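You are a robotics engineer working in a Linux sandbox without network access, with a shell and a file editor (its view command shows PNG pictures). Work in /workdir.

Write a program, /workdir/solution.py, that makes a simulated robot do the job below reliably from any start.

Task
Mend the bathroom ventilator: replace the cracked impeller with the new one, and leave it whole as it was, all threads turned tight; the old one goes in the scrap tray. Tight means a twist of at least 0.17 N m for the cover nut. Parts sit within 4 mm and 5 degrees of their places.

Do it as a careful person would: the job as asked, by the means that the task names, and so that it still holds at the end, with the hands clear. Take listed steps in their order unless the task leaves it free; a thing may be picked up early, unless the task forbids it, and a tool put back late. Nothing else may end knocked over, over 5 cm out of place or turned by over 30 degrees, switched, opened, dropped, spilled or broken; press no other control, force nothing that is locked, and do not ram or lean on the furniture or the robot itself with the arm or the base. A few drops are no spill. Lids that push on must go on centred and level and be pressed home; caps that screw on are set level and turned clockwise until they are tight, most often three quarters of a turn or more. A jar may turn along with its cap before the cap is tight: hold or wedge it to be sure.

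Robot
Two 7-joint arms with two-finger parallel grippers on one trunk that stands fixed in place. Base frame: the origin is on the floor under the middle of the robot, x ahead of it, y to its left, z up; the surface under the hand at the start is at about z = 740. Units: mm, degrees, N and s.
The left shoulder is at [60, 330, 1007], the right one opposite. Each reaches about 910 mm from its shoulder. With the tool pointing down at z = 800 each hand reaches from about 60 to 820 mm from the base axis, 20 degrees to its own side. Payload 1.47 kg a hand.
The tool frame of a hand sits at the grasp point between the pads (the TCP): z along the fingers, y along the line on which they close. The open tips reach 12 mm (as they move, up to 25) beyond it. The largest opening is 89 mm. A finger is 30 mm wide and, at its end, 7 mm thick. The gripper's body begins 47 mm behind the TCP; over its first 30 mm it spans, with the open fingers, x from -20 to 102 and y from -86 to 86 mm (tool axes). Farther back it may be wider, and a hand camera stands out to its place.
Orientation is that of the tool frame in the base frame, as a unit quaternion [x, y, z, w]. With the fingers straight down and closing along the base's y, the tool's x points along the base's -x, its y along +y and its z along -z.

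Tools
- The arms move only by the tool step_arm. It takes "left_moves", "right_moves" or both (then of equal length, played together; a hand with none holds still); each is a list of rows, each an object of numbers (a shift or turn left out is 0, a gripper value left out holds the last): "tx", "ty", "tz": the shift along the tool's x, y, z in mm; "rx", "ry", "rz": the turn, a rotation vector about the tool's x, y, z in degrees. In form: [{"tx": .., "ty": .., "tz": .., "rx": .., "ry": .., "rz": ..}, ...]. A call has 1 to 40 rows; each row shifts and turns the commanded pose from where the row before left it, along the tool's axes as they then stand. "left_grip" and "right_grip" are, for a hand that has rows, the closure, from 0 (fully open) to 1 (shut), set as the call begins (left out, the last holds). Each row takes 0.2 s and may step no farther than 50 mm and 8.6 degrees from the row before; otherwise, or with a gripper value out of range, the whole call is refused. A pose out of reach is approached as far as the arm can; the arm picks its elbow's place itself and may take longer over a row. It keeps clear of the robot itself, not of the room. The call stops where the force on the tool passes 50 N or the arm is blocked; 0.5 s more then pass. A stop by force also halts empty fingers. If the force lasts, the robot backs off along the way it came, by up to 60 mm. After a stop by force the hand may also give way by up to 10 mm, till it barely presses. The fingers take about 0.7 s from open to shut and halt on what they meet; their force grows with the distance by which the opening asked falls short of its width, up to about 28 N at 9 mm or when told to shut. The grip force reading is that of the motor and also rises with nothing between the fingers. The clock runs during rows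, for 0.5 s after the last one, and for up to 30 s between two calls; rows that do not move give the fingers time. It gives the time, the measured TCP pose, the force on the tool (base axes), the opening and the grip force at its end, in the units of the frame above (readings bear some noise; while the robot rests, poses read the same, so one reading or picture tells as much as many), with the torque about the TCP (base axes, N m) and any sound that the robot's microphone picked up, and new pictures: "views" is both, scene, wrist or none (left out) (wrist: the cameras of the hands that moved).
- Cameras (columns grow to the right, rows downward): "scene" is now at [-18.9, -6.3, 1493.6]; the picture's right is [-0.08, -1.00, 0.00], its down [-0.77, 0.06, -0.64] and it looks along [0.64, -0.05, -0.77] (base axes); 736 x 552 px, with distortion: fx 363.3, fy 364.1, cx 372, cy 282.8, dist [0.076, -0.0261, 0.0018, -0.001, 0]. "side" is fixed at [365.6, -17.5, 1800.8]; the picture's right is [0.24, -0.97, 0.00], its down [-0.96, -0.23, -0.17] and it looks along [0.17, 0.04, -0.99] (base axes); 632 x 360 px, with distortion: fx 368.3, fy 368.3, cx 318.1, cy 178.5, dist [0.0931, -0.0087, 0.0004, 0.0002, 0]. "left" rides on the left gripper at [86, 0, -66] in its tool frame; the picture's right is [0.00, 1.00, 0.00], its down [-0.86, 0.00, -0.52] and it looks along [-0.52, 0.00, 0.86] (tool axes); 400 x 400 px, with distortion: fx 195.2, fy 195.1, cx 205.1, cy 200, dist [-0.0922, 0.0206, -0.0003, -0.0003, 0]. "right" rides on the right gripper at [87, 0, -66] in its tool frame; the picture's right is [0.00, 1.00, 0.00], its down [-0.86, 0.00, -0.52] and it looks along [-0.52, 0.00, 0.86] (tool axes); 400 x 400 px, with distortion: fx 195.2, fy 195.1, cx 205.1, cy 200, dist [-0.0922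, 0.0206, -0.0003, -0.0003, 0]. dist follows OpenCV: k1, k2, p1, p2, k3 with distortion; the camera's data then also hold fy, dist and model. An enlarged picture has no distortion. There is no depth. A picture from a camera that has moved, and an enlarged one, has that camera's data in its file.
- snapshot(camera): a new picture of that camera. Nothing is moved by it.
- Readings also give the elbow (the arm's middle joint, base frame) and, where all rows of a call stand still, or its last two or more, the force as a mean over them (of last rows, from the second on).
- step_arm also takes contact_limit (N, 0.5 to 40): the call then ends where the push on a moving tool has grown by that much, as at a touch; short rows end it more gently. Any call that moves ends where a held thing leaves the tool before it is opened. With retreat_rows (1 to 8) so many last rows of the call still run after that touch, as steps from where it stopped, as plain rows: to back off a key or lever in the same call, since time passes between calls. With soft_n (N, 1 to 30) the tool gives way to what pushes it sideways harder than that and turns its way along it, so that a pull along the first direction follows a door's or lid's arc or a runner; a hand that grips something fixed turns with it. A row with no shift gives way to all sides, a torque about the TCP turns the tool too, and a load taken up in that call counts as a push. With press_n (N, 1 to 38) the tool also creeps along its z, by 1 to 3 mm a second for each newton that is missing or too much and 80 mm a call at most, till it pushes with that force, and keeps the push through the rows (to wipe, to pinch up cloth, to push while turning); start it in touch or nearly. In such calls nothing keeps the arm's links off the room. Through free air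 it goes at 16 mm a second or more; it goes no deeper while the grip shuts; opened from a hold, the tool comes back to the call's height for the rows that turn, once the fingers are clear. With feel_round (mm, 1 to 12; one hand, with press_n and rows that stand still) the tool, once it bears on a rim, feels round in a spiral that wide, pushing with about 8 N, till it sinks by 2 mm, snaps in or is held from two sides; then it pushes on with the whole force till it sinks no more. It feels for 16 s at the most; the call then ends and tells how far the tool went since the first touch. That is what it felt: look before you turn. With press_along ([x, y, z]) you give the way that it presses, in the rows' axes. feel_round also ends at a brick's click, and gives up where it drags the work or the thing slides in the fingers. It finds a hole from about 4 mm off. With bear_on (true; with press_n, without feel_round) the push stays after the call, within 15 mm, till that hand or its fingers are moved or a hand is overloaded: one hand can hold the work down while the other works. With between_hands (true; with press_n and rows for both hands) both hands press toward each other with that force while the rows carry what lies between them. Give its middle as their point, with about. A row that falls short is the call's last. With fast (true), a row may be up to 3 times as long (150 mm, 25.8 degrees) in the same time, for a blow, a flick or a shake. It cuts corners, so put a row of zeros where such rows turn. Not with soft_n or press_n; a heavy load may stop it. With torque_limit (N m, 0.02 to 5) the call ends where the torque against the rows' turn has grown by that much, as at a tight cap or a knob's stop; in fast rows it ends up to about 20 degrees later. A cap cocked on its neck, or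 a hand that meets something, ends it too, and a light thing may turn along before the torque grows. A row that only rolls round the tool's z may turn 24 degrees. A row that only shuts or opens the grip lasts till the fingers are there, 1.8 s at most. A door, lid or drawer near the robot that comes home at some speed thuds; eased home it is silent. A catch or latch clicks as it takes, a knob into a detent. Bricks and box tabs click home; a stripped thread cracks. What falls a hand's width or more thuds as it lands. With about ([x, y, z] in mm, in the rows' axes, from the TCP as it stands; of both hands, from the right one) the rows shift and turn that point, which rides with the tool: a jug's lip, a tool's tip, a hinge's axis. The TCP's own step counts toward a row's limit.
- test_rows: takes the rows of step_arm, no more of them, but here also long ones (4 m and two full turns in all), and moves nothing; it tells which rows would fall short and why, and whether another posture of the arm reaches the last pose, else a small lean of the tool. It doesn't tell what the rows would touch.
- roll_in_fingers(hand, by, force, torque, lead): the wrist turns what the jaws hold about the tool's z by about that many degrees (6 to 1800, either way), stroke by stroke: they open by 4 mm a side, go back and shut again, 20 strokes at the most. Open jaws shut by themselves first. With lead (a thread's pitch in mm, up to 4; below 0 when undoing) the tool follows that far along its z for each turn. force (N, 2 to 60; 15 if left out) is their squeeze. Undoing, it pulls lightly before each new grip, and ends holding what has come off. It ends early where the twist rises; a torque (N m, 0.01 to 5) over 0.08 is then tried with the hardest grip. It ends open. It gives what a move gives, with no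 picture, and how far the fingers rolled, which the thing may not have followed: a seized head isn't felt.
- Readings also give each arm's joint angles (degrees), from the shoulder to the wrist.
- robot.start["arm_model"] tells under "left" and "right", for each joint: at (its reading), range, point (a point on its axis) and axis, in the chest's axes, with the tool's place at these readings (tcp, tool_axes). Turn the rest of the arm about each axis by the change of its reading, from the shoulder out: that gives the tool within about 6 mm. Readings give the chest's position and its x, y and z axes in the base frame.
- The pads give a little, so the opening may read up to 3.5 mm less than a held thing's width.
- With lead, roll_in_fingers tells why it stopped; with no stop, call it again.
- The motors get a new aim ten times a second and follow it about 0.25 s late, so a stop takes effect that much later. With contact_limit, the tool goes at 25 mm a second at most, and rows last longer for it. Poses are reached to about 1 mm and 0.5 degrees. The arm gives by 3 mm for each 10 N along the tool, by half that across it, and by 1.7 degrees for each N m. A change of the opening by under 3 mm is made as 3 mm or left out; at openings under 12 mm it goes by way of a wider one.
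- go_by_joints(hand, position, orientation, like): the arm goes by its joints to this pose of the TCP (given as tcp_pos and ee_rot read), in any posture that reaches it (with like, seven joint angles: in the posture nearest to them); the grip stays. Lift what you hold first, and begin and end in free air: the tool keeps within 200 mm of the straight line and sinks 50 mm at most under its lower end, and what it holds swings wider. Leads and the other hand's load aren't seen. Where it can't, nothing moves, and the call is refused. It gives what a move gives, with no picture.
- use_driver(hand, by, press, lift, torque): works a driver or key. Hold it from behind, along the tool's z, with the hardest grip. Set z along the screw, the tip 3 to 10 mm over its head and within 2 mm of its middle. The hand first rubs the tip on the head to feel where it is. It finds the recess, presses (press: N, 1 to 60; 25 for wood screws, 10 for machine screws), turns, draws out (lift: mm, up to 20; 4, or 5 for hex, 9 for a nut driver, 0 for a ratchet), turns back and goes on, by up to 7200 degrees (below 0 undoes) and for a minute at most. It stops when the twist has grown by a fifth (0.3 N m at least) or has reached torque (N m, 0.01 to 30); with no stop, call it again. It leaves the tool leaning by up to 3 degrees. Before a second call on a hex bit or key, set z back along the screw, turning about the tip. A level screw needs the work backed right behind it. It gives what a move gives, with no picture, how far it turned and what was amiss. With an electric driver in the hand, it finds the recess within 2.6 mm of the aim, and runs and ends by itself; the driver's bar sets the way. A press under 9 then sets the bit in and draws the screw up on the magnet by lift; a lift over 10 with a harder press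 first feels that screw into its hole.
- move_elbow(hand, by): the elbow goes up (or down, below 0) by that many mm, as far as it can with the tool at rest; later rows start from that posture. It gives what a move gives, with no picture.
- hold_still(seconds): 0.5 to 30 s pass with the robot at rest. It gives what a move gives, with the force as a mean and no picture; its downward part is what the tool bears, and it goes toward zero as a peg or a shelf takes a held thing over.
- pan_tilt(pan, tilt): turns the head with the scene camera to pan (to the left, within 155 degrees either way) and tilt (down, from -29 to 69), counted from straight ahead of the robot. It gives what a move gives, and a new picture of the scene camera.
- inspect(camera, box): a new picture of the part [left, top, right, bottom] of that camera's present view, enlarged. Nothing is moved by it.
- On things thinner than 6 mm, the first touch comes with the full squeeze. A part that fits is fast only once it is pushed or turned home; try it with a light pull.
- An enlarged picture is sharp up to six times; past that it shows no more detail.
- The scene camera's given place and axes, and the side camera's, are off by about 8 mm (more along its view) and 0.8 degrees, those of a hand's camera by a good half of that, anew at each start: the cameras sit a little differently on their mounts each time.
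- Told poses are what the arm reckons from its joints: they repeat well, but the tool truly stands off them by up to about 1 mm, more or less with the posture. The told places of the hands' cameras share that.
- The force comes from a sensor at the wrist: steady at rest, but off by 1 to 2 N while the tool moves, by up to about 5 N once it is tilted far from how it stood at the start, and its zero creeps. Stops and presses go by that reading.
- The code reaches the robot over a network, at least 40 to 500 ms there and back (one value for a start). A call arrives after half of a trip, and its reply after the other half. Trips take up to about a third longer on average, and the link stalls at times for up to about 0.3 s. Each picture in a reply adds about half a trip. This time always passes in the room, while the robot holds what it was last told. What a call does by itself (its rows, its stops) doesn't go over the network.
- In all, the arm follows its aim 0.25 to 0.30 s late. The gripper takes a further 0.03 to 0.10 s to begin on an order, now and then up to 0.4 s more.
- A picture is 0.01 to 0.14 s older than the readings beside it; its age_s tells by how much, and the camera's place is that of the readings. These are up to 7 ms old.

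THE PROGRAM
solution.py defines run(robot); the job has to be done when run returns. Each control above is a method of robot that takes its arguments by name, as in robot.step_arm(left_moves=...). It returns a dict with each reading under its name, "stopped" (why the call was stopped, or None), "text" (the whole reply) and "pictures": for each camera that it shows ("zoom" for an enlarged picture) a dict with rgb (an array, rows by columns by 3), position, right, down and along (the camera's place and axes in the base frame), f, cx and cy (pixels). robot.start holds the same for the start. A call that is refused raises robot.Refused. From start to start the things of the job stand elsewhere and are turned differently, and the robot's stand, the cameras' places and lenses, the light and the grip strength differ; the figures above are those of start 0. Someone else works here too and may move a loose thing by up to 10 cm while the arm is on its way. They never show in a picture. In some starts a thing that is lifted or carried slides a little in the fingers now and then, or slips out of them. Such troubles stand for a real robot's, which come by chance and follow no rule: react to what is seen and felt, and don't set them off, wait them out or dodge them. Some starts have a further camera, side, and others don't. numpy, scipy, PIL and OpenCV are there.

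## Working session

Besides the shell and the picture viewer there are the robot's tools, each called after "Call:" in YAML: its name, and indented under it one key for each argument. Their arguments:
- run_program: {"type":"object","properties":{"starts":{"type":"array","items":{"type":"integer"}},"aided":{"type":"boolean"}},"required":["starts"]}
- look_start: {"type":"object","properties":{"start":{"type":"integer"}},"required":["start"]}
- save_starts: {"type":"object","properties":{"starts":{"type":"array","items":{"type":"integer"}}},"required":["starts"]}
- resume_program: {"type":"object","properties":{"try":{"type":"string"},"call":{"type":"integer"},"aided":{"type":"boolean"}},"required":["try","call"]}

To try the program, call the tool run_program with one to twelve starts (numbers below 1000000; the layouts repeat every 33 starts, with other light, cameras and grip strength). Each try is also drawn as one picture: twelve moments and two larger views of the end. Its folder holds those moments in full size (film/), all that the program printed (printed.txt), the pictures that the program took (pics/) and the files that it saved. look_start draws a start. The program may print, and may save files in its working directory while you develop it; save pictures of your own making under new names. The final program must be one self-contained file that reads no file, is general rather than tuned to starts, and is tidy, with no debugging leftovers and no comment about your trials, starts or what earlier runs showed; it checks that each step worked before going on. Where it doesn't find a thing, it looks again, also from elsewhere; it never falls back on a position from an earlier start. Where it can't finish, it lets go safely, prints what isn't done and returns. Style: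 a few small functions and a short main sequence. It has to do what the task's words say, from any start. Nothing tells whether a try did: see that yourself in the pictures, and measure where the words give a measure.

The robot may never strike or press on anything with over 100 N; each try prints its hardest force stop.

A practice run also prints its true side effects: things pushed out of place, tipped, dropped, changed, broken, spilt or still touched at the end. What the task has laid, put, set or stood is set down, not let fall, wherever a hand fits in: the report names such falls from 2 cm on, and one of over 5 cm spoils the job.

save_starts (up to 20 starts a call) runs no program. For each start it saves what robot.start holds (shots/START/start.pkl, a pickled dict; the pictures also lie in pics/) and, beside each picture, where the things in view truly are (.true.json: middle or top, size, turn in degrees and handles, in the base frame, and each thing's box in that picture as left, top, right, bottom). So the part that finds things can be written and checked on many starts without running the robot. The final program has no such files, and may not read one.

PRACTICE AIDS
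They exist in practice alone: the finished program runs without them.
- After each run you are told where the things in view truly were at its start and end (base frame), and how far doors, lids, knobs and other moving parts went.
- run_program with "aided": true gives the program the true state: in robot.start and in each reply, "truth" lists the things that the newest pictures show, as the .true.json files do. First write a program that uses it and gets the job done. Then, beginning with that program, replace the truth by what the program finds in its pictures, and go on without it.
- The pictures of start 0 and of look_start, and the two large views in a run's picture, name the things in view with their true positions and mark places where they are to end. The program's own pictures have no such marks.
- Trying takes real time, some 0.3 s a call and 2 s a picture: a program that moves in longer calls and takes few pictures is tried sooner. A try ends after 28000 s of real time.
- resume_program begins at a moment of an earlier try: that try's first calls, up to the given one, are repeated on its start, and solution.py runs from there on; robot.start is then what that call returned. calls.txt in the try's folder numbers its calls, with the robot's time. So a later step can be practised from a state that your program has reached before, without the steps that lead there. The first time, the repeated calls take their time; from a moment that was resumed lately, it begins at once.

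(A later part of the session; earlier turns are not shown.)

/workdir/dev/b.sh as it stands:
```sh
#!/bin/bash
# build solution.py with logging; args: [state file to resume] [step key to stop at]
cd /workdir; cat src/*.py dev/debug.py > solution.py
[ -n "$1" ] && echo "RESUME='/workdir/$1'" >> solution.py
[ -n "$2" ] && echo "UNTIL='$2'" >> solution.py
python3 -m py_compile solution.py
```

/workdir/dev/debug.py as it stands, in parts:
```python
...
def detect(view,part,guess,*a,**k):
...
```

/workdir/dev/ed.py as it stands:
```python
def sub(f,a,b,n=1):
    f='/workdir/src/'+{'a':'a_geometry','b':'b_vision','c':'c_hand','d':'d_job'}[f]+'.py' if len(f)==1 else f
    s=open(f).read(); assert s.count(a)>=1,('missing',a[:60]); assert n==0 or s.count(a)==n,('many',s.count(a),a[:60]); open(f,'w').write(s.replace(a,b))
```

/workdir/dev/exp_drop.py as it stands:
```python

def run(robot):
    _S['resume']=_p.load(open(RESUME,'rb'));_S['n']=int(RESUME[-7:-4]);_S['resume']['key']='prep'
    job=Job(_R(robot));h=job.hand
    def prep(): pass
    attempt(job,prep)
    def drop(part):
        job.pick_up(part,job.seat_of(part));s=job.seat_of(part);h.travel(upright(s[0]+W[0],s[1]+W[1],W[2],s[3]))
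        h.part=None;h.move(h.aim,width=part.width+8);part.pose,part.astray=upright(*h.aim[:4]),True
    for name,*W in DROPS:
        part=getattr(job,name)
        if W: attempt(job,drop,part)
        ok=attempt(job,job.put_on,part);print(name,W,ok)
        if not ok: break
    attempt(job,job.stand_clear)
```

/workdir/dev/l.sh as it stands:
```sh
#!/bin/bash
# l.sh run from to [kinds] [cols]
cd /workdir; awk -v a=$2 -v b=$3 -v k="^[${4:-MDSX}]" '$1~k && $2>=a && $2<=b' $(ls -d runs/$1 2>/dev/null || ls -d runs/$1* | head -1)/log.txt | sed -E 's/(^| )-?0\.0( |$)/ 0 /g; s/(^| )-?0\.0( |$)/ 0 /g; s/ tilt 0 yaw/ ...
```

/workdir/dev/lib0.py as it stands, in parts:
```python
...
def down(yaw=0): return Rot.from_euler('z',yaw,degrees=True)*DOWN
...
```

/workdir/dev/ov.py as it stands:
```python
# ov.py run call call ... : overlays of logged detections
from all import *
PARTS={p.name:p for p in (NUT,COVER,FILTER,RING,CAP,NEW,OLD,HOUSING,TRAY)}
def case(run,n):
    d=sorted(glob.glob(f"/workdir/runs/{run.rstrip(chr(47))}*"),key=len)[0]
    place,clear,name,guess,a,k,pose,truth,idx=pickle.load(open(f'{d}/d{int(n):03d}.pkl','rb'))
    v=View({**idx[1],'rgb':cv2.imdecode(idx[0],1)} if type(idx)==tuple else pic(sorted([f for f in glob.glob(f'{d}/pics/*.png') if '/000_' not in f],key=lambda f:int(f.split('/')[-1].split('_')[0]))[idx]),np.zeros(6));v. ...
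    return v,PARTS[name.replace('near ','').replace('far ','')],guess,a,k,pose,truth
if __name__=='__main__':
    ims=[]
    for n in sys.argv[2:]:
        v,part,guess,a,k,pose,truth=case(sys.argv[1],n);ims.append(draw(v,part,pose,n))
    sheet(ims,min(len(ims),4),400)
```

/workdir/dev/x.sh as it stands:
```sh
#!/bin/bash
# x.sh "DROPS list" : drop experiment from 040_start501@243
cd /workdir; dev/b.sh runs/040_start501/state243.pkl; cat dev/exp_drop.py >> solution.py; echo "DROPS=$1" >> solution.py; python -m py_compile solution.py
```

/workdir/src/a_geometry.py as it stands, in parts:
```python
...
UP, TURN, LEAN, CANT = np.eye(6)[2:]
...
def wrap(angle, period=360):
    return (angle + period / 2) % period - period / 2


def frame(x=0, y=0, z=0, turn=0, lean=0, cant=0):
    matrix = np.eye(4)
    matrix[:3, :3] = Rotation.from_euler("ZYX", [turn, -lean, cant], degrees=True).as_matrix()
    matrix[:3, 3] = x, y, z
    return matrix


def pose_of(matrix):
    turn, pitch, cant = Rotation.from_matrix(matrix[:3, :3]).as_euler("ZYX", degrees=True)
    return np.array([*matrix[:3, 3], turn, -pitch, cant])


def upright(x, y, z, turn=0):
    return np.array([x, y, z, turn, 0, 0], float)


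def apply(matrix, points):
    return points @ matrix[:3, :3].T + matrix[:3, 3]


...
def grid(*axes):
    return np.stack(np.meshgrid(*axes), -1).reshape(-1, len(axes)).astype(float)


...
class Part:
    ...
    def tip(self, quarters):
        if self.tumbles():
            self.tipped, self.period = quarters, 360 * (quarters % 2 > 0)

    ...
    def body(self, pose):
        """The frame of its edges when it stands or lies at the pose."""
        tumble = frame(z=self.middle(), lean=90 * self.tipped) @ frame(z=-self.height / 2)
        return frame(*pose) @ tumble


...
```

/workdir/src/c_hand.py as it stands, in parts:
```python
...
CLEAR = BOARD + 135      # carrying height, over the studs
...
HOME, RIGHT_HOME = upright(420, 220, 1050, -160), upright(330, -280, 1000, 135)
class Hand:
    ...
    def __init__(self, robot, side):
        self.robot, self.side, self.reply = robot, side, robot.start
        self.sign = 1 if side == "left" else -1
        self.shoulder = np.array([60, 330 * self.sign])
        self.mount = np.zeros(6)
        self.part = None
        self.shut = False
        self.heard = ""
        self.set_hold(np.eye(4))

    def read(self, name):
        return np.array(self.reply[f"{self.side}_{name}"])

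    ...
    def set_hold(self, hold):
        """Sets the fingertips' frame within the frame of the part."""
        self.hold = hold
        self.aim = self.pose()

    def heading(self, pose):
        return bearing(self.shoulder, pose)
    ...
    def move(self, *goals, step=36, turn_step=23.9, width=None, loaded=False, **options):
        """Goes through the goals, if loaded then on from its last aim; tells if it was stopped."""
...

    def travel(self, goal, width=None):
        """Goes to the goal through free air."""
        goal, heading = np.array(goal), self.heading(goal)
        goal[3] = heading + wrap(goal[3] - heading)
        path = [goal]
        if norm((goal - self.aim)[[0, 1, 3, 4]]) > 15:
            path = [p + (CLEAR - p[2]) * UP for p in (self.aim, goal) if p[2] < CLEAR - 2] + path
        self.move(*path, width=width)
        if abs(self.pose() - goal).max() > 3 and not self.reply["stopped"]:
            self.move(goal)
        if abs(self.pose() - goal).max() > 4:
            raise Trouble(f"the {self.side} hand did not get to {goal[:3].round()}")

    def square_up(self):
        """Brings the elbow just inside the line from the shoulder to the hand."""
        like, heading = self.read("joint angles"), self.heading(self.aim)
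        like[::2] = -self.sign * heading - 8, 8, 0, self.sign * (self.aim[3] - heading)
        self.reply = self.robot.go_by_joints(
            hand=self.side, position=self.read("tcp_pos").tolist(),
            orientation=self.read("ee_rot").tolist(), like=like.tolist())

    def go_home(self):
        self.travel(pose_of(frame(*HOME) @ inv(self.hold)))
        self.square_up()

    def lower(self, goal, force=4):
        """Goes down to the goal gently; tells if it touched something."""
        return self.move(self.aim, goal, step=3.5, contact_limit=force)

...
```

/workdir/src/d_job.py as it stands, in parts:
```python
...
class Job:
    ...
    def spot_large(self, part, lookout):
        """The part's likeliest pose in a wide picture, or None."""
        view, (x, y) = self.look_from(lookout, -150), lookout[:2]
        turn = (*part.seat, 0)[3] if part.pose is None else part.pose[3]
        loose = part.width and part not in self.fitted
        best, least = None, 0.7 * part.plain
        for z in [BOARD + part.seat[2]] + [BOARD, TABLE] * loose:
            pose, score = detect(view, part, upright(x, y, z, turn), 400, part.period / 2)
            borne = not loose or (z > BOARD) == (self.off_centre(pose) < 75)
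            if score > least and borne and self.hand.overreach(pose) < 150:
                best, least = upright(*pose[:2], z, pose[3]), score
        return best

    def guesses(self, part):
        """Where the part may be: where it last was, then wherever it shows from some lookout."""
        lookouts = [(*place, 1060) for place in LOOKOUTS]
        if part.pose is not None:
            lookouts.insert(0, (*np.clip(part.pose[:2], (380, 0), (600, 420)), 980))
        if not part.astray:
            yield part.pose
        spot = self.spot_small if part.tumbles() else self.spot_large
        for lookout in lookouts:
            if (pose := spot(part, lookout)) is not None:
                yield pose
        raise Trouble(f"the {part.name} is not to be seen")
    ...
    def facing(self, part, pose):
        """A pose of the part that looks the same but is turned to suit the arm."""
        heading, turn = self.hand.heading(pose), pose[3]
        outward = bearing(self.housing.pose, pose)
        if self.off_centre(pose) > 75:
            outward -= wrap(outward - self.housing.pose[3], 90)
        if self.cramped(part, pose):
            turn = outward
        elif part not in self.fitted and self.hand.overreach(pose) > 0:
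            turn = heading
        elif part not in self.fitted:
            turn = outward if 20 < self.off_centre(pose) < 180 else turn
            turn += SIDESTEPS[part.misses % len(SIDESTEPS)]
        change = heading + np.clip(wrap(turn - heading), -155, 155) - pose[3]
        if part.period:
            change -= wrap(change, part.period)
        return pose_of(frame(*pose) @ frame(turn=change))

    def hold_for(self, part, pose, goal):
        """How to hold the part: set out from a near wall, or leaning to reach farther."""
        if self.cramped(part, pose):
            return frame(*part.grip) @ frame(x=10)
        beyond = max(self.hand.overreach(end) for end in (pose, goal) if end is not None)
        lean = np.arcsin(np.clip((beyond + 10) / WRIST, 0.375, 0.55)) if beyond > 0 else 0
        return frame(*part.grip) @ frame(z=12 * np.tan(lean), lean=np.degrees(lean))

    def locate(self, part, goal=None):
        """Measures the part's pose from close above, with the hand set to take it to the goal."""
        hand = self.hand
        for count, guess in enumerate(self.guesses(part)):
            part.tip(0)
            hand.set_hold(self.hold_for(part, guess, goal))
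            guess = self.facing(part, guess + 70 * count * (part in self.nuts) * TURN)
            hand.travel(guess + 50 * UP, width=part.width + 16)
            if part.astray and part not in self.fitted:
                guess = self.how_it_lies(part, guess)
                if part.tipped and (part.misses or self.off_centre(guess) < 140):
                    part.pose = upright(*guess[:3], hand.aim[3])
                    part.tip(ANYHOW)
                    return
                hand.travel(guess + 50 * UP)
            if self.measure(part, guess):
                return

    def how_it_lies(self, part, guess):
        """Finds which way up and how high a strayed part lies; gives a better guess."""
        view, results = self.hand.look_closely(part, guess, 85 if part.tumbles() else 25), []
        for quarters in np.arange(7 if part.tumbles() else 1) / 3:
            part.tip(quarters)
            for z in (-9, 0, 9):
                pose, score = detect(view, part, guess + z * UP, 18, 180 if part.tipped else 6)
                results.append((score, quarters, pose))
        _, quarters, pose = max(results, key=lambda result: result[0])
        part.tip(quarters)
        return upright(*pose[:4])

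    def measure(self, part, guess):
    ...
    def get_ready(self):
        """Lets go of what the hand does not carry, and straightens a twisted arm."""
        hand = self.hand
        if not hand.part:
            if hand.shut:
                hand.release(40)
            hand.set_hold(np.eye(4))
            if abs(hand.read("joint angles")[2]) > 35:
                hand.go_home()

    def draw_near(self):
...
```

```bash
cd /workdir/dev; cat all.py | head -20; cat ed.py; cat > t40.py <<'EOF'
from ov import *
import time,re
def leanings(H,part):
    for side,tilt in grid(range(0,360,90),(25,40,55)):
        slope=frame(turn=side)@frame(x=-75-60/np.tan(np.radians(tilt)),lean=tilt)
        yield side,tilt,pose_of(frame(*H)@slope@frame(x=part.radius,turn=part.seat[3]-side))
H=upright(651,156,749,0)
for run,ns in (('046_start501',None),('048_start501',[426,428,430,449])):
    if ns is None:
        ns=sorted(int(f[-7:-4]) for f in glob.glob(f'/workdir/runs/{run}/d*.pkl'))[-5:]
    for n in ns:
        v,part,guess,a,k,pose,truth=case(run,n);t=time.time();res=[]
        for side,tilt,g in leanings(H,part):
            p,s=detect(v,part,g,60,20);res.append((s,side,tilt,p))
        res.sort(key=lambda r:-r[0]);s,side,tilt,p=res[0]
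        T=[x for x in truth if part.name in x['name'] and 'nut' not in x['name']]
        print(run,n,part.name,[('%.2f'%r[0],int(r[1]),int(r[2])) for r in res[:3]],p.round(0),apply(part.body(p),np.array([0,0,part.height/2])).round(0),[(x['centre'],x['tilt']) for x in T],'%.1fs'%(time.time()-t))
EOF
PYTHONPATH=$PYTHONPATH:. python t40.py
```

```text
from vt import *
exec(open('/workdir/src/c_hand.py').read()+open('/workdir/src/d_job.py').read())
class Fake:
    def __init__(s,n): s.start=pickle.load(open(f'/workdir/shots/{n}/start.pkl','rb'))
    def snapshot(s,camera): return s.start
def sub(f,a,b,n=1):
    f='/workdir/src/'+{'a':'a_geometry','b':'b_vision','c':'c_hand','d':'d_job'}[f]+'.py' if len(f)==1 else f
    s=open(f).read(); assert s.count(a)>=1,('missing',a[:60]); assert n==0 or s.count(a)==n,('many',s.count(a),a[:60]); open(f,'w').write(s.replace(a,b))
046_start501 452 dust filter [('0.78', 270, 55), ('0.00', 0, 25), ('0.00', 90, 25)] [632. 245. 787. -90.  54.  -0.] [632. 253. 793.] [([632.0, 254.0, 795.0], 53)] 0.3s
046_start501 454 dust filter [('0.37', 270, 55), ('0.00', 0, 25), ('0.00', 90, 25)] [629. 243. 791. -90.  55.  -0.] [629. 251. 797.] [([632.0, 254.0, 795.0], 53)] 0.2s
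046_start501 456 dust filter [('0.57', 270, 55), ('0.00', 0, 25), ('0.00', 90, 25)] [631. 242. 788. -90.  56.  -0.] [631. 251. 793.] [([632.0, 254.0, 795.0], 53)] 0.3s
046_start501 458 dust filter [('0.03', 270, 55), ('0.00', 0, 25), ('0.00', 90, 25)] [650. 235. 791. -90.  55.  -0.] [650. 243. 797.] [([632.0, 254.0, 795.0], 53)] 0.3s
046_start501 460 dust filter [('0.91', 270, 40), ('0.91', 270, 55), ('0.00', 0, 25)] [632. 244. 788. -90.  54.   0.] [632. 252. 794.] [([632.0, 254.0, 795.0], 53)] 0.5s
048_start501 426 cover [('0.89', 0, 25), ('0.89', 0, 40), ('0.47', 0, 55)] [ 543.  168.  791. -105.   -4.   37.] [526. 171. 813.] [([527.0, 172.0, 812.0], 38)] 7.4s
048_start501 428 cover [('0.87', 0, 25), ('0.87', 0, 40), ('0.49', 0, 55)] [ 542.  168.  792. -105.   -3.   37.] [526. 170. 813.] [([527.0, 172.0, 812.0], 38)] 7.2s
048_start501 430 cover [('0.83', 0, 25), ('0.83', 0, 55), ('0.83', 0, 40)] [ 541.  168.  792. -105.   -4.   37.] [525. 171. 813.] [([527.0, 172.0, 812.0], 38)] 6.7s
048_start501 449 cover [('0.91', 0, 40), ('0.60', 0, 25), ('0.58', 0, 55)] [ 537.  163.  791. -106.   -4.   36.] [521. 166. 813.] [([522.0, 168.0, 812.0], 37)] 7.2s
```

```bash
cd /workdir; cat src/*.py > dev/solution_v048.py; cd dev; PYTHONPATH=$PYTHONPATH:. python - <<'EOF'
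from ed import *
sub('a','''def apply(matrix, points):''','''def axis(pose):
    """A step of 1 mm up the pose's own z."""
    return upright(*frame(*pose)[:3, 2])


def apply(matrix, points):''')
sub('c','''        self.shut = False
        self.heard''','''        self.shut = False
        self.wary = False   # it is near things whose places are not well known
        self.heard''')
sub('c','''        """Goes to the goal through free air."""
        goal, heading = np.array(goal), self.heading(goal)
''','''        """Goes to the goal through free air; if wary, feels its way down."""
        feel = {"contact_limit": 10} if self.wary and not self.part and goal[2] < CLEAR else {}
        goal, heading = np.array(goal), self.heading(goal)
''')
sub('c','''        self.move(*path, width=width)
''','''        self.move(*path, width=width, **feel)
''')
sub('d','''                best, least = upright(*pose[:2], z, pose[3]), score
        return best
''','''                best, least = upright(*pose[:2], z, pose[3]), score
        for guess in self.leanings(part) if loose and part.pose is not None else ():
            pose, score = detect(view, part, guess, 60, 20)
            if score > max(least + 0.1, part.plain):
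                best, least = pose, score - 0.1
        return best

    def leanings(self, part):
        """Poses of a large part that has fallen against a side of the housing."""
        for side, tilt in grid(range(0, 360, 90), (25, 40, 55)):
            foot = self.housing.radius + self.housing.height / np.tan(np.radians(tilt))
            slope = frame(*self.housing.pose) @ frame(turn=side) @ frame(x=-foot, lean=tilt)
            yield pose_of(slope @ frame(x=part.radius, turn=part.seat[3] - side))
''')
sub('d','''            turn = outward
        elif part not in''','''            turn = outward
        elif norm(pose[4:]) > 20:
            turn = outward + 180
        elif part not in''')
sub('d','''            part.tip(0)
            hand.set_hold(self.hold_for(part, guess, goal))
''','''            part.tip(0)
            hand.wary = part.astray
            hand.set_hold(self.hold_for(part, guess, goal))
''')
sub('d','''hand.travel(guess + 50 * UP, width''','''hand.travel(guess + 50 * axis(guess), width''')
sub('d','''hand.travel(guess + 50 * UP)''','''hand.travel(guess + 50 * axis(guess))''')
sub('d','''        return upright(*pose[:4])
''','''        return np.r_[pose[:4], guess[4:]]
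''')
sub('d','''        hand = self.hand
        hand.travel(part.pose + 30 * UP)
        if hand.lower(hand.aim - 30 * UP) and hand.aim[2] > part.pose[2] + 3 + 2 * part.misses:
            hand.move(hand.aim + 30 * UP)
''','''        hand, back = self.hand, 30 * axis(part.pose)
        hand.travel(part.pose + back)
        if hand.lower(hand.aim - back) and hand.aim[2] > part.pose[2] + 3 + 2 * part.misses:
            hand.move(hand.aim + back)
''')
EOF
grep -n "axis" ../src/*.py | grep -v "axis=" ; cd ..; dev/x.sh "[('ring',-95,20,884),('ring',10,100,884),('filter',-20,95,884),('cover',-50,0,884),('cover',-110,10,884),('cover',-20,0,884)]"
```

```text
../src/a_geometry.py:46:def axis(pose):
../src/b_vision.py:22:        x, y = np.moveaxis(local[..., :2] / np.maximum(local[..., 2:], 1), -1, 0)
../src/b_vision.py:61:    hue, saturation, value = np.moveaxis(sample(view.hsv, pixels.round()), -1, 0)
../src/b_vision.py:74:    xx, xy, yy = np.moveaxis(sample(view.slopes, pixels), -1, 0)
../src/b_vision.py:164:    hue, saturation, value = np.moveaxis(view.hsv, -1, 0)
../src/c_hand.py:53:        on_axis = np.allclose((frame(0, 0, 0, *start[3:]) @ self.hold)[:2, 2:], 0)
../src/c_hand.py:55:        if not (on_axis and rolls):
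../src/d_job.py:179:            hand.travel(guess + 50 * axis(guess), width=part.width + 16)
../src/d_job.py:186:                hand.travel(guess + 50 * axis(guess))
../src/d_job.py:234:        hand, back = self.hand, 30 * axis(part.pose)
```

Call:
resume_program:
  try: "040_start501"
  call: 243
  aided: true

```text
start 501: the program ran to its end; ended at 884 s after 147 calls; force stops 0; side effects: none; picture: runs/049_start501/film.png
truly, at the start (base frame, mm): new impeller middle [518.0, 65.0, 762.0], turned -136.0 degrees; inlet ring middle [695.0, 140.0, 814.0], turned -90.0 degrees; dust filter middle [695.0, 140.0, 829.0], turned -90.0 degrees; louvred cover middle [695.0, 140.0, 836.0], turned -90.0 degrees; cover nut middle [636.0, 199.0, 855.0], turned -90.0 degrees; cover nut middle [754.0, 81.0, 855.0], turned -90.0 degrees; scrap top [605.0, -200.0, 753.0], turned -90.0 degrees; scrap tray middle [605.0, -200.0, 762.0], turned -90.0 degrees; letter box lock of flat 7 middle [462.0, -460.0, 990.0], turned to 0.0 degrees (shut 0.0, open 90.0); letter box door of flat 7 middle [562.0, -446.0, 1007.0], turned to 0.0 degrees (shut 0.0, open 88.0); letter flap of flat 7 middle [562.0, -446.0, 1040.0], turned to -0.0 degrees (shut 0.0, open 80.0); letter box lock of flat 5 middle [462.0, -460.0, 1115.0], turned to 0.0 degrees (shut 0.0, open 90.0); letter box door of flat 5 middle [562.0, -446.0, 1132.0], turned to 0.0 degrees (shut 0.0, open 88.0); letter box door of flat 8 middle [292.0, -446.0, 1007.0], turned to 0.0 degrees (shut 0.0, open 88.0); letter flap of flat 8 middle [292.0, -446.0, 1040.0], turned to -0.0 degrees (shut 0.0, open 80.0); letter flap of flat 5 middle [562.0, -446.0, 1165.0], turned to -0.0 degrees (shut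 0.0, open 80.0)
truly, at the end (base frame, mm): new impeller middle [651.0, 155.0, 784.0], turned 89.0 degrees; inlet ring middle [650.0, 155.0, 814.0], turned -165.0 degrees; dust filter middle [607.0, 348.0, 761.0], turned 75.0 degrees; louvred cover middle [395.0, 155.0, 767.0], turned -90.0 degrees; spinner cap middle [710.0, 432.0, 757.0], turned -90.0 degrees; cracked impeller middle [609.0, -204.0, 766.0], turned -179.0 degrees; scrap top [605.0, -200.0, 753.0], turned -90.0 degrees; letter box door of flat 8 middle [292.0, -446.0, 1007.0], turned to 0.0 degrees (shut 0.0, open 88.0); letter flap of flat 8 middle [292.0, -446.0, 1040.0], turned to -0.0 degrees (shut 0.0, open 80.0); letter box door of flat 6 middle [292.0, -446.0, 1132.0], turned to 0.0 degrees (shut 0.0, open 88.0); letter flap of flat 6 middle [292.0, -446.0, 1165.0], turned to -0.0 degrees (shut 0.0, open 80.0); letter box lock of flat 7 middle [462.0, -460.0, 990.0], turned to 0.0 degrees (shut 0.0, open 90.0); letter box lock of flat 8 middle [192.0, -460.0, 990.0], turned to 0.0 degrees (shut 0.0, open 90.0); letter box lock of flat 5 middle [462.0, -460.0, 1115.0], turned to 0.0 degrees (shut 0.0, open 90.0); letter box lock of flat 6 middle [192.0, -460.0, 1115.0], turned to 0.0 degrees (shut 0.0, open 90.0); letter box door of flat 7 middle [562.0, -446.0, 1007.0], turned to 0.0 degrees (shut 0.0, open 88.0)
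truly, parts that move: letter box lock of flat 7 turns from 0 (shut) to 90 (open) degrees: 0 at the start, 0 to 0 on the way, 0 at the end; letter box door of flat 7 turns from 0 (shut) to 88 (open) degrees: 0 at the start, 0 to 0 on the way, 0 at the end; letter flap of flat 7 turns from 0 (shut) to 80 (open) degrees: -0 at the start, -0 to -0 on the way, -0 at the end; letter box lock of flat 5 turns from 0 (shut) to 90 (open) degrees: 0 at the start, 0 to 0 on the way, 0 at the end; letter box door of flat 5 turns from 0 (shut) to 88 (open) degrees: 0 at the start, 0 to 0 on the way, 0 at the end; letter box door of flat 8 turns from 0 (shut) to 88 (open) degrees: 0 at the start, 0 to 0 on the way, 0 at the end; letter flap of flat 8 turns from 0 (shut) to 80 (open) degrees: -0 at the start, -0 to -0 on the way, -0 at the end; letter flap of flat 5 turns from 0 (shut) to 80 (open) degrees: -0 at the start, -0 to -0 on the way, -0 at the end
ring [-95, 20, 884] True
ring [10, 100, 884] True
put on dust filter: the dust filter is not to be seen
put on dust filter: the dust filter is not to be seen
put on dust filter: the dust filter is not to be seen
put on dust filter: the dust filter is not to be seen
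put on dust filter: the dust filter is not to be seen
filter [-20, 95, 884] False
```

```bash
cd /workdir; grep -E "^D.*(inlet ring|dust filter)" runs/049_start501/log.txt | sed -E 's/^D ([0-9]+) ([a-z ]+) .*\|true ([-0-9 ]+tilt [0-9]+).*/\2 \3/' | uniq -c | tail -22;  python - <<'EOF'
import cv2,glob,numpy as np
fs=sorted(glob.glob('runs/049_start501/pics/*left*.png'),key=lambda f:int(f.split('/')[-1].split('_')[0]))
ims=[cv2.imread(f) for f in fs[-6:-4]]
cv2.imwrite('pics/s.png',np.hstack(ims))
EOF
```

```text
      1 inlet ring 402 328 749 tilt 0
     19 inlet ring 549 195 794 tilt 47
      1 inlet ring 650 156 859 tilt 0
      2 inlet ring 652 156 814 tilt 0
     19 inlet ring 652 261 793 tilt 44
      1 inlet ring 651 155 859 tilt 1
      1 inlet ring 650 155 814 tilt 0
      1 dust filter 615 431 759 tilt 0
    425 dust filter 607 348 761 tilt 180
```

View /workdir/pics/s.png

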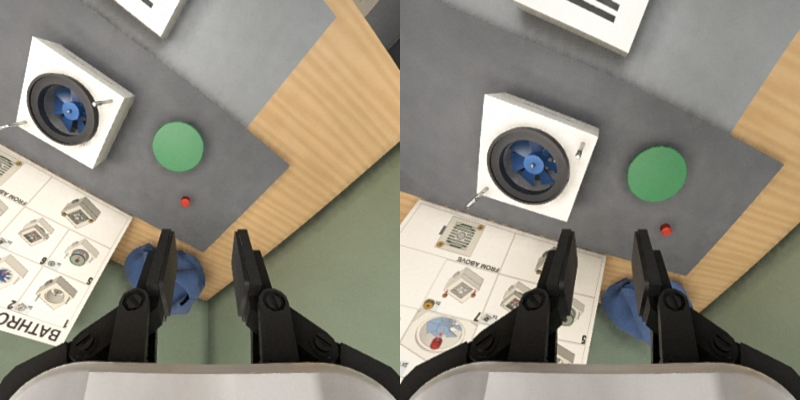

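```bash
cd /workdir; dev/x.sh "[('ring',),('filter',),('cover',-50,0,884),('cover',-110,10,884),('cover',-20,0,884),('cover',-8,4,884)]"
```

```text
(no output)
```

Call:
resume_program:
  try: "040_start501"
  call: 243
  aided: true

```text
start 501: the program ran to its end; ended at 647 s after 77 calls; force stops 0; side effects: xf cover is still touched; picture: runs/050_start501/film.png
truly, at the start (base frame, mm): new impeller middle [518.0, 65.0, 762.0], turned -136.0 degrees; inlet ring middle [695.0, 140.0, 814.0], turned -90.0 degrees; dust filter middle [695.0, 140.0, 829.0], turned -90.0 degrees; louvred cover middle [695.0, 140.0, 836.0], turned -90.0 degrees; cover nut middle [636.0, 199.0, 855.0], turned -90.0 degrees; cover nut middle [754.0, 81.0, 855.0], turned -90.0 degrees; scrap top [605.0, -200.0, 753.0], turned -90.0 degrees; scrap tray middle [605.0, -200.0, 762.0], turned -90.0 degrees; letter box lock of flat 7 middle [462.0, -460.0, 990.0], turned to 0.0 degrees (shut 0.0, open 90.0); letter box door of flat 7 middle [562.0, -446.0, 1007.0], turned to 0.0 degrees (shut 0.0, open 88.0); letter flap of flat 7 middle [562.0, -446.0, 1040.0], turned to -0.0 degrees (shut 0.0, open 80.0); letter box lock of flat 5 middle [462.0, -460.0, 1115.0], turned to 0.0 degrees (shut 0.0, open 90.0); letter box door of flat 5 middle [562.0, -446.0, 1132.0], turned to 0.0 degrees (shut 0.0, open 88.0); letter box door of flat 8 middle [292.0, -446.0, 1007.0], turned to 0.0 degrees (shut 0.0, open 88.0); letter flap of flat 8 middle [292.0, -446.0, 1040.0], turned to -0.0 degrees (shut 0.0, open 80.0); letter flap of flat 5 middle [562.0, -446.0, 1165.0], turned to -0.0 degrees (shut 0.0, open 80.0)
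truly, at the end (base frame, mm): new impeller middle [651.0, 156.0, 784.0], turned 89.0 degrees; inlet ring middle [651.0, 157.0, 814.0], turned -90.0 degrees; dust filter middle [651.0, 156.0, 829.0], turned -89.0 degrees; louvred cover middle [577.0, 261.0, 923.0], turned 153.0 degrees; spinner cap middle [710.0, 432.0, 757.0], turned -90.0 degrees; cover nut middle [637.0, 342.0, 757.0], turned 44.0 degrees; cover nut middle [570.0, 342.0, 757.0], turned -12.0 degrees; cracked impeller middle [609.0, -204.0, 766.0], turned -179.0 degrees; scrap top [605.0, -200.0, 753.0], turned -90.0 degrees; letter box door of flat 8 middle [292.0, -446.0, 1007.0], turned to 0.0 degrees (shut 0.0, open 88.0); letter flap of flat 8 middle [292.0, -446.0, 1040.0], turned to -0.0 degrees (shut 0.0, open 80.0); letter box door of flat 6 middle [292.0, -446.0, 1132.0], turned to 0.0 degrees (shut 0.0, open 88.0); letter flap of flat 6 middle [292.0, -446.0, 1165.0], turned to -0.0 degrees (shut 0.0, open 80.0); letter box lock of flat 7 middle [462.0, -460.0, 990.0], turned to 0.0 degrees (shut 0.0, open 90.0); ventilator housing middle [651.0, 151.0, 807.0], turned -90.0 degrees; letter box lock of flat 8 middle [192.0, -460.0, 990.0], turned to 0.0 degrees (shut 0.0, open 90.0)
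truly, parts that move: letter box lock of flat 7 turns from 0 (shut) to 90 (open) degrees: 0 at the start, 0 to 0 on the way, 0 at the end; letter box door of flat 7 turns from 0 (shut) to 88 (open) degrees: 0 at the start, 0 to 0 on the way, 0 at the end; letter flap of flat 7 turns from 0 (shut) to 80 (open) degrees: -0 at the start, -0 to -0 on the way, -0 at the end; letter box lock of flat 5 turns from 0 (shut) to 90 (open) degrees: 0 at the start, 0 to 0 on the way, 0 at the end; letter box door of flat 5 turns from 0 (shut) to 88 (open) degrees: 0 at the start, 0 to 0 on the way, 0 at the end; letter box door of flat 8 turns from 0 (shut) to 88 (open) degrees: 0 at the start, 0 to 0 on the way, 0 at the end; letter flap of flat 8 turns from 0 (shut) to 80 (open) degrees: -0 at the start, -0 to -0 on the way, -0 at the end; letter flap of flat 5 turns from 0 (shut) to 80 (open) degrees: -0 at the start, -0 to -0 on the way, -0 at the end
ring [] True
filter [] True
put on cover: the left hand did not get to [651. 315. 899.]
put on cover: the left hand did not get to [651. 315. 899.]
put on cover: the left hand did not get to [651. 315. 899.]
put on cover: the left hand did not get to [651. 315. 899.]
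put on cover: the left hand did not get to [651. 315. 899.]
cover [-50, 0, 884] False
stand clear: the left hand did not get to [ 440.  305. 1090.]
stand clear: the left hand did not get to [ 440.  305. 1090.]
stand clear: the left hand did not get to [ 440.  305. 1090.]
stand clear: the left hand did not get to [ 440.  305. 1090.]
stand clear: the left hand did not get to [ 440.  305. 1090.]
```

```bash
cd /workdir; n=$(grep -E "^X" runs/050_start501/log.txt | head -1 | awk '{print $2}'); Q="s/x/x/" dev/l.sh 050_start501 $((n-12)) $((n+5)) MDX 200 | grep -v " 0.00 [0-9]" | awk '!($1=="D" && $2==p){print} {p=($1=="D")?$2:""}' | sed -E 's/\|free [^|]*//; s/\|T [^|]*//' | head -30; sed -n "$((n-243))p" runs/050_start501/calls.txt | cut -c1-600
```

```text
289l travel @ 599.3 155.3 979.4 -167.6 -0.2 0.4 |e -0.7 0.1 -0.6 0.3 |F 0.3 0.1 -0.4 |w 42.0 |q 7 18 13  
D 290 cover 0.35 924.4 323.6 809.0 -78.6 0 0 |d 324.4 168.4 0 11.3 0 0 |true 527 180 813 tilt 38 yaw -107.0 err 397.4 143.6 23.0
291l travel @ 512.0 182.3 831.9 72.8 3.9 -37.1 |e -0.7 0.2 0.8 -0.3 |F 0.2 0.1 -0.3 |w 50.0 |q -7 -10 36  
D 292 cover 0.60 533.5 181.8 785.4 73.8 5.1 -37.6 |d -9.1 5.8 2.9 0.7 1.2 -0.3 |true 527 180 813 tilt 38 yaw -107.0 err -9.9 4.5 -6.3
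293l travel @ 515.1 182.1 831.5 73.0 3.9 -37.5 |e 1.0 -0.8 0.5 0.1 |F 0.5 -0.1 0.2 |w 50.0 |q -8 -9 36  
D 294 cover 0.81 543.8 176.0 791.4 73.0 3.9 -37.3 |d -0.1 -0.6 0 0 0 0 |true 527 180 813 tilt 38 yaw -107.0 err 0.7 -0.6 -0.1
295l travel @ 525.1 180.0 814.8 72.8 3.9 -37.6 |e -0.8 0.2 -0.4 -0.2 |F 0.3 0.2 -0.3 |w 50.0 |q -15 -2 45  
296l lower @ 543.8 176.9 791.8 73.4 3.8 -37.1 |e 0 0.9 0.4 0.4 |F 0.2 0.3 -0.4 |w 50.0 |q -17 10 49  
297l grasp @ 544.0 175.2 792.0 73.0 3.8 -37.5 |e 0.2 -0.9 0.5 0 |F -0.4 0.6 2.5 |w 34.0 |q -18 11 50  
298l lift @ 543.5 175.7 816.2 72.8 4.0 -37.3 |e -0.3 -0.4 -0.2 -0.2 |F 0.2 0.3 -1.5 |w 34.0 |q -14 3 46  
299l lift @ 543.6 176.5 883.3 73.0 4.2 -37.3 |e -0.3 0.4 -0.7 0 |F 0.4 0.4 -1.8 |w 34.0 |q -21 -0 48  
300l travel @ 598.4 248.7 891.4 -12.2 2.1 -18.1 |e -52.1 -66.4 -7.6 77.7 |F 0.5 0 -1.3 |w 34.0 |q -12 68 68  ['left hand out of reach, approached as far as the arm can: row 14 (row 14: joint 
301l travel @ 599.0 249.1 891.1 -12.7 2.6 -18.0 |e -51.5 -66.1 -7.9 77.2 |F 0.5 0.1 -1.4 |w 34.0 |q -14 67 68  ['left hand out of reach, approached as far as the arm can: row 1 (row 1: joint 
X 301 the left hand did not get to [651. 315. 899.]
302l travel @ 597.6 250.1 890.6 -13.7 2.5 -17.5 |e -52.9 -65.0 -8.4 76.3 |F 0.5 0.1 -1.3 |w 34.0 |q -14 67 68  ['left hand out of reach, approached as far as the arm can: row 1 (row 1: joint 
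303l travel @ 597.6 250.3 890.4 -14.1 2.5 -17.5 |e -52.9 -64.8 -8.6 75.8 |F 0.4 0.2 -1.4 |w 34.0 |q -14 68 69  ['left hand out of reach, approached as far as the arm can: row 1 (row 1: joint 
X 303 the left hand did not get to [651. 315. 899.]
304l travel @ 597.0 251.6 889.4 -14.9 2.7 -17.2 |e -53.6 -63.6 -9.6 75.0 |F 0.3 0.3 -1.3 |w 34.0 |q -15 67 69  ['left hand out of reach, approached as far as the arm can: row 1 (row 1: joint 
305l travel @ 597.2 251.6 889.7 -15.5 3.2 -17.1 |e -53.3 -63.6 -9.3 74.5 |F 0.4 0.2 -1.5 |w 34.0 |q -16 66 69  ['left hand out of reach, approached as far as the arm can: row 1 (row 1: joint 
X 305 the left hand did not get to [651. 315. 899.]
306l travel @ 596.1 251.6 890.0 -16.2 3.1 -16.8 |e -54.4 -63.5 -9.0 73.8 |F 0.6 0.3 -1.3 |w 34.0 |q -16 67 72  ['left hand out of reach, approached as far as the arm can: row 1 (row 1: joint 
58 117.3 s inspect
```

```bash
cd /workdir; echo "q3 after lifts in normal runs:"; cat runs/040_*/log.txt | grep -E "^M.*/lift" | sed -E 's/.*\|q -?[0-9]+ -?[0-9]+ (-?[0-9]+).*/\1/' | sort -n | awk '{a[NR]=$1} END{print NR, a[1],a[int(NR*.05)],a[int(NR/2)],a[int(NR*.95)],a[NR]}'
cd dev; PYTHONPATH=$PYTHONPATH:. python - <<'EOF'
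from ed import *
sub('c','''    def travel(self, goal, width=None):
        """Goes to the goal through free air; if wary, feels its way down."""
        feel = {"contact_limit": 10} if self.wary and not self.part and goal[2] < CLEAR else {}
        goal, heading = np.array(goal), self.heading(goal)
        goal[3] = heading + wrap(goal[3] - heading)
        path = [goal]
        if norm((goal - self.aim)[[0, 1, 3, 4]]) > 15:
            path = [p + (CLEAR - p[2]) * UP for p in (self.aim, goal) if p[2] < CLEAR - 2] + path
        self.move(*path, width=width, **feel)
        if abs(self.pose() - goal).max() > 3 and not self.reply["stopped"]:
            self.move(goal)
        if abs(self.pose() - goal).max() > 4:
''','''    def route(self, goal, height):
        """The poses that lead to the goal at no less than that height, within the wrist's range."""
        goal, heading = np.array(goal), self.heading(goal)
        goal[3] = heading + wrap(goal[3] - heading)
        if norm((goal - self.aim)[[0, 1, 3, 4]]) < 15 + norm(goal[4:]) / 2:
            return [goal]
        return [p + (height - p[2]) * UP for p in (self.aim, goal) if p[2] < height - 2] + [goal]

    def travel(self, goal, width=None):
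        """Goes to the goal through free air; if wary, feels its way down."""
        feel = {"contact_limit": 10} if self.wary and not self.part and goal[2] < CLEAR else {}
        *by, goal = self.route(goal, CLEAR)
        self.move(*by, goal, width=width, **feel)
        if abs(self.pose() - goal).max() > 3 and not self.reply["stopped"]:
            self.move(goal)
        if abs(self.pose() - goal).max() > 4:
            self.aim = self.pose()
''')
sub('c','''        like, heading = self.read("joint angles"), self.heading(self.aim)
''','''        self.aim = self.pose()
        like, heading = self.read("joint angles"), self.heading(self.aim)
''')
sub('c','''        self.travel(pose_of(frame(*HOME) @ inv(self.hold)))
''','''        home = pose_of(frame(*HOME) @ inv(self.hold))
        self.move(*self.route(home, home[2] - 50))
''')
sub('d','''            hand.set_hold(np.eye(4))
            if abs(hand.read("joint angles")[2]) > 35:
                hand.go_home()
''','''            hand.set_hold(np.eye(4))
        if abs(hand.read("joint angles")[2]) > 35:
            hand.go_home()
''')
sub('d','''        """A pose of the part that looks the same but is turned to suit the arm."""
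''','''        """The pose of a round part, turned about its axis to suit the arm."""
        if part.period:
            return pose
''')
sub('d','''        if part.period:
            change -= wrap(change, part.period)
''','')
EOF
cd ..; dev/x.sh "[('ring',),('filter',),('cover',-50,0,884),('cover',-110,10,884),('cover',-20,0,884),('cover',-8,4,884)]"
```

```text
q3 after lifts in normal runs:
278 -59 -46 -6 16 36
```

Call:
resume_program:
  try: "040_start501"
  call: 243
  aided: true

```text
start 501: the program ran to its end; ended at 882 s after 162 calls; force stops 0; side effects: none; picture: runs/051_start501/film.png
truly, at the start (base frame, mm): new impeller middle [518.0, 65.0, 762.0], turned -136.0 degrees; inlet ring middle [695.0, 140.0, 814.0], turned -90.0 degrees; dust filter middle [695.0, 140.0, 829.0], turned -90.0 degrees; louvred cover middle [695.0, 140.0, 836.0], turned -90.0 degrees; cover nut middle [636.0, 199.0, 855.0], turned -90.0 degrees; cover nut middle [754.0, 81.0, 855.0], turned -90.0 degrees; scrap top [605.0, -200.0, 753.0], turned -90.0 degrees; scrap tray middle [605.0, -200.0, 762.0], turned -90.0 degrees; letter box lock of flat 7 middle [462.0, -460.0, 990.0], turned to 0.0 degrees (shut 0.0, open 90.0); letter box door of flat 7 middle [562.0, -446.0, 1007.0], turned to 0.0 degrees (shut 0.0, open 88.0); letter flap of flat 7 middle [562.0, -446.0, 1040.0], turned to -0.0 degrees (shut 0.0, open 80.0); letter box lock of flat 5 middle [462.0, -460.0, 1115.0], turned to 0.0 degrees (shut 0.0, open 90.0); letter box door of flat 5 middle [562.0, -446.0, 1132.0], turned to 0.0 degrees (shut 0.0, open 88.0); letter box door of flat 8 middle [292.0, -446.0, 1007.0], turned to 0.0 degrees (shut 0.0, open 88.0);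 letter flap of flat 8 middle [292.0, -446.0, 1040.0], turned to -0.0 degrees (shut 0.0, open 80.0); letter flap of flat 5 middle [562.0, -446.0, 1165.0], turned to -0.0 degrees (shut 0.0, open 80.0)
truly, at the end (base frame, mm): new impeller middle [651.0, 155.0, 784.0], turned 89.0 degrees; inlet ring middle [650.0, 157.0, 814.0], turned -89.0 degrees; dust filter middle [648.0, 157.0, 829.0], turned -89.0 degrees; louvred cover middle [651.0, 156.0, 836.0], turned -90.0 degrees; spinner cap middle [710.0, 432.0, 757.0], turned -90.0 degrees; cover nut middle [637.0, 342.0, 757.0], turned 44.0 degrees; cover nut middle [570.0, 342.0, 757.0], turned -12.0 degrees; cracked impeller middle [609.0, -204.0, 766.0], turned -179.0 degrees; scrap top [605.0, -200.0, 753.0], turned -90.0 degrees; letter box door of flat 8 middle [292.0, -446.0, 1007.0], turned to 0.0 degrees (shut 0.0, open 88.0); letter flap of flat 8 middle [292.0, -446.0, 1040.0], turned to -0.0 degrees (shut 0.0, open 80.0); letter box door of flat 6 middle [292.0, -446.0, 1132.0], turned to 0.0 degrees (shut 0.0, open 88.0); letter flap of flat 6 middle [292.0, -446.0, 1165.0], turned to -0.0 degrees (shut 0.0, open 80.0); letter box lock of flat 7 middle [462.0, -460.0, 990.0], turned to 0.0 degrees (shut 0.0, open 90.0); letter box lock of flat 8 middle [192.0, -460.0, 990.0], turned to 0.0 degrees (shut 0.0, open 90.0); letter box lock of flat 5 middle [462.0, -460.0, 1115.0], turned to 0.0 degrees (shut 0.0, open 90.0)
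truly, parts that move: letter box lock of flat 7 turns from 0 (shut) to 90 (open) degrees: 0 at the start, 0 to 0 on the way, 0 at the end; letter box door of flat 7 turns from 0 (shut) to 88 (open) degrees: 0 at the start, 0 to 0 on the way, 0 at the end; letter flap of flat 7 turns from 0 (shut) to 80 (open) degrees: -0 at the start, -0 to -0 on the way, -0 at the end; letter box lock of flat 5 turns from 0 (shut) to 90 (open) degrees: 0 at the start, 0 to 0 on the way, 0 at the end; letter box door of flat 5 turns from 0 (shut) to 88 (open) degrees: 0 at the start, 0 to 0 on the way, 0 at the end; letter box door of flat 8 turns from 0 (shut) to 88 (open) degrees: 0 at the start, 0 to 0 on the way, 0 at the end; letter flap of flat 8 turns from 0 (shut) to 80 (open) degrees: -0 at the start, -0 to -0 on the way, -0 at the end; letter flap of flat 5 turns from 0 (shut) to 80 (open) degrees: -0 at the start, -0 to -0 on the way, -0 at the end
ring [] True
filter [] True
cover [-50, 0, 884] True
cover [-110, 10, 884] True
cover [-20, 0, 884] True
cover [-8, 4, 884] True
```

```bash
cd /workdir/dev; PYTHONPATH=$PYTHONPATH:. python - <<'EOF'
from ed import *
sub('c',''' < 15 + norm(goal[4:]) / 2:''',''' < 15:''')
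EOF
cd ..; grep -E "^D.* cover " runs/051_start501/log.txt | sed -E 's/^D ([0-9]+) ([a-z ]+) .*\|true ([-0-9 ]+tilt [0-9]+).*/\2 \3/' | uniq -c | awk '$1>5'
cat src/*.py > solution.py; python -m py_compile solution.py; awk 'length>100' solution.py | wc -l; wc -l solution.py; python -m pyflakes solution.py 2>&1 | head; grep -n -i -E "truth|debug|start [0-9]|open\(|trial|pickle" solution.py
python - <<'EOF'
import ast,re
s=open('/workdir/solution.py').read();t=ast.parse(s)
names=set()
for n in ast.walk(t):
    if isinstance(n,(ast.FunctionDef,ast.ClassDef)): names.add(n.name)
    if isinstance(n,ast.Name) and isinstance(n.ctx,ast.Store): names.add(n.id)
    if isinstance(n,ast.Attribute) and isinstance(n.ctx,ast.Store): names.add(n.attr)
print('used once:',[n for n in names if len(re.findall(r'\b'+n+r'\b',s))<2])
print(sorted([(n.end_lineno-n.lineno+1,n.name) for n in ast.walk(t) if isinstance(n,ast.FunctionDef)])[-5:])
EOF
cp solution.py dev/solution_v052.py
```

```text
     19 cover 536 176 813 tilt 38
     19 cover 517 190 812 tilt 37
     19 cover 634 157 848 tilt 9
     21 cover 644 160 857 tilt 11
0
1065 solution.py
python3.13: No module named pyflakes
266:    return lambda trial: ((view.project(apply(part.body(trial), points)) - found) * normals).sum(1)
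used once: []
[(19, 'facing'), (19, 'move'), (19, 'put_on'), (20, 'free_place'), (21, 'survey')]
```

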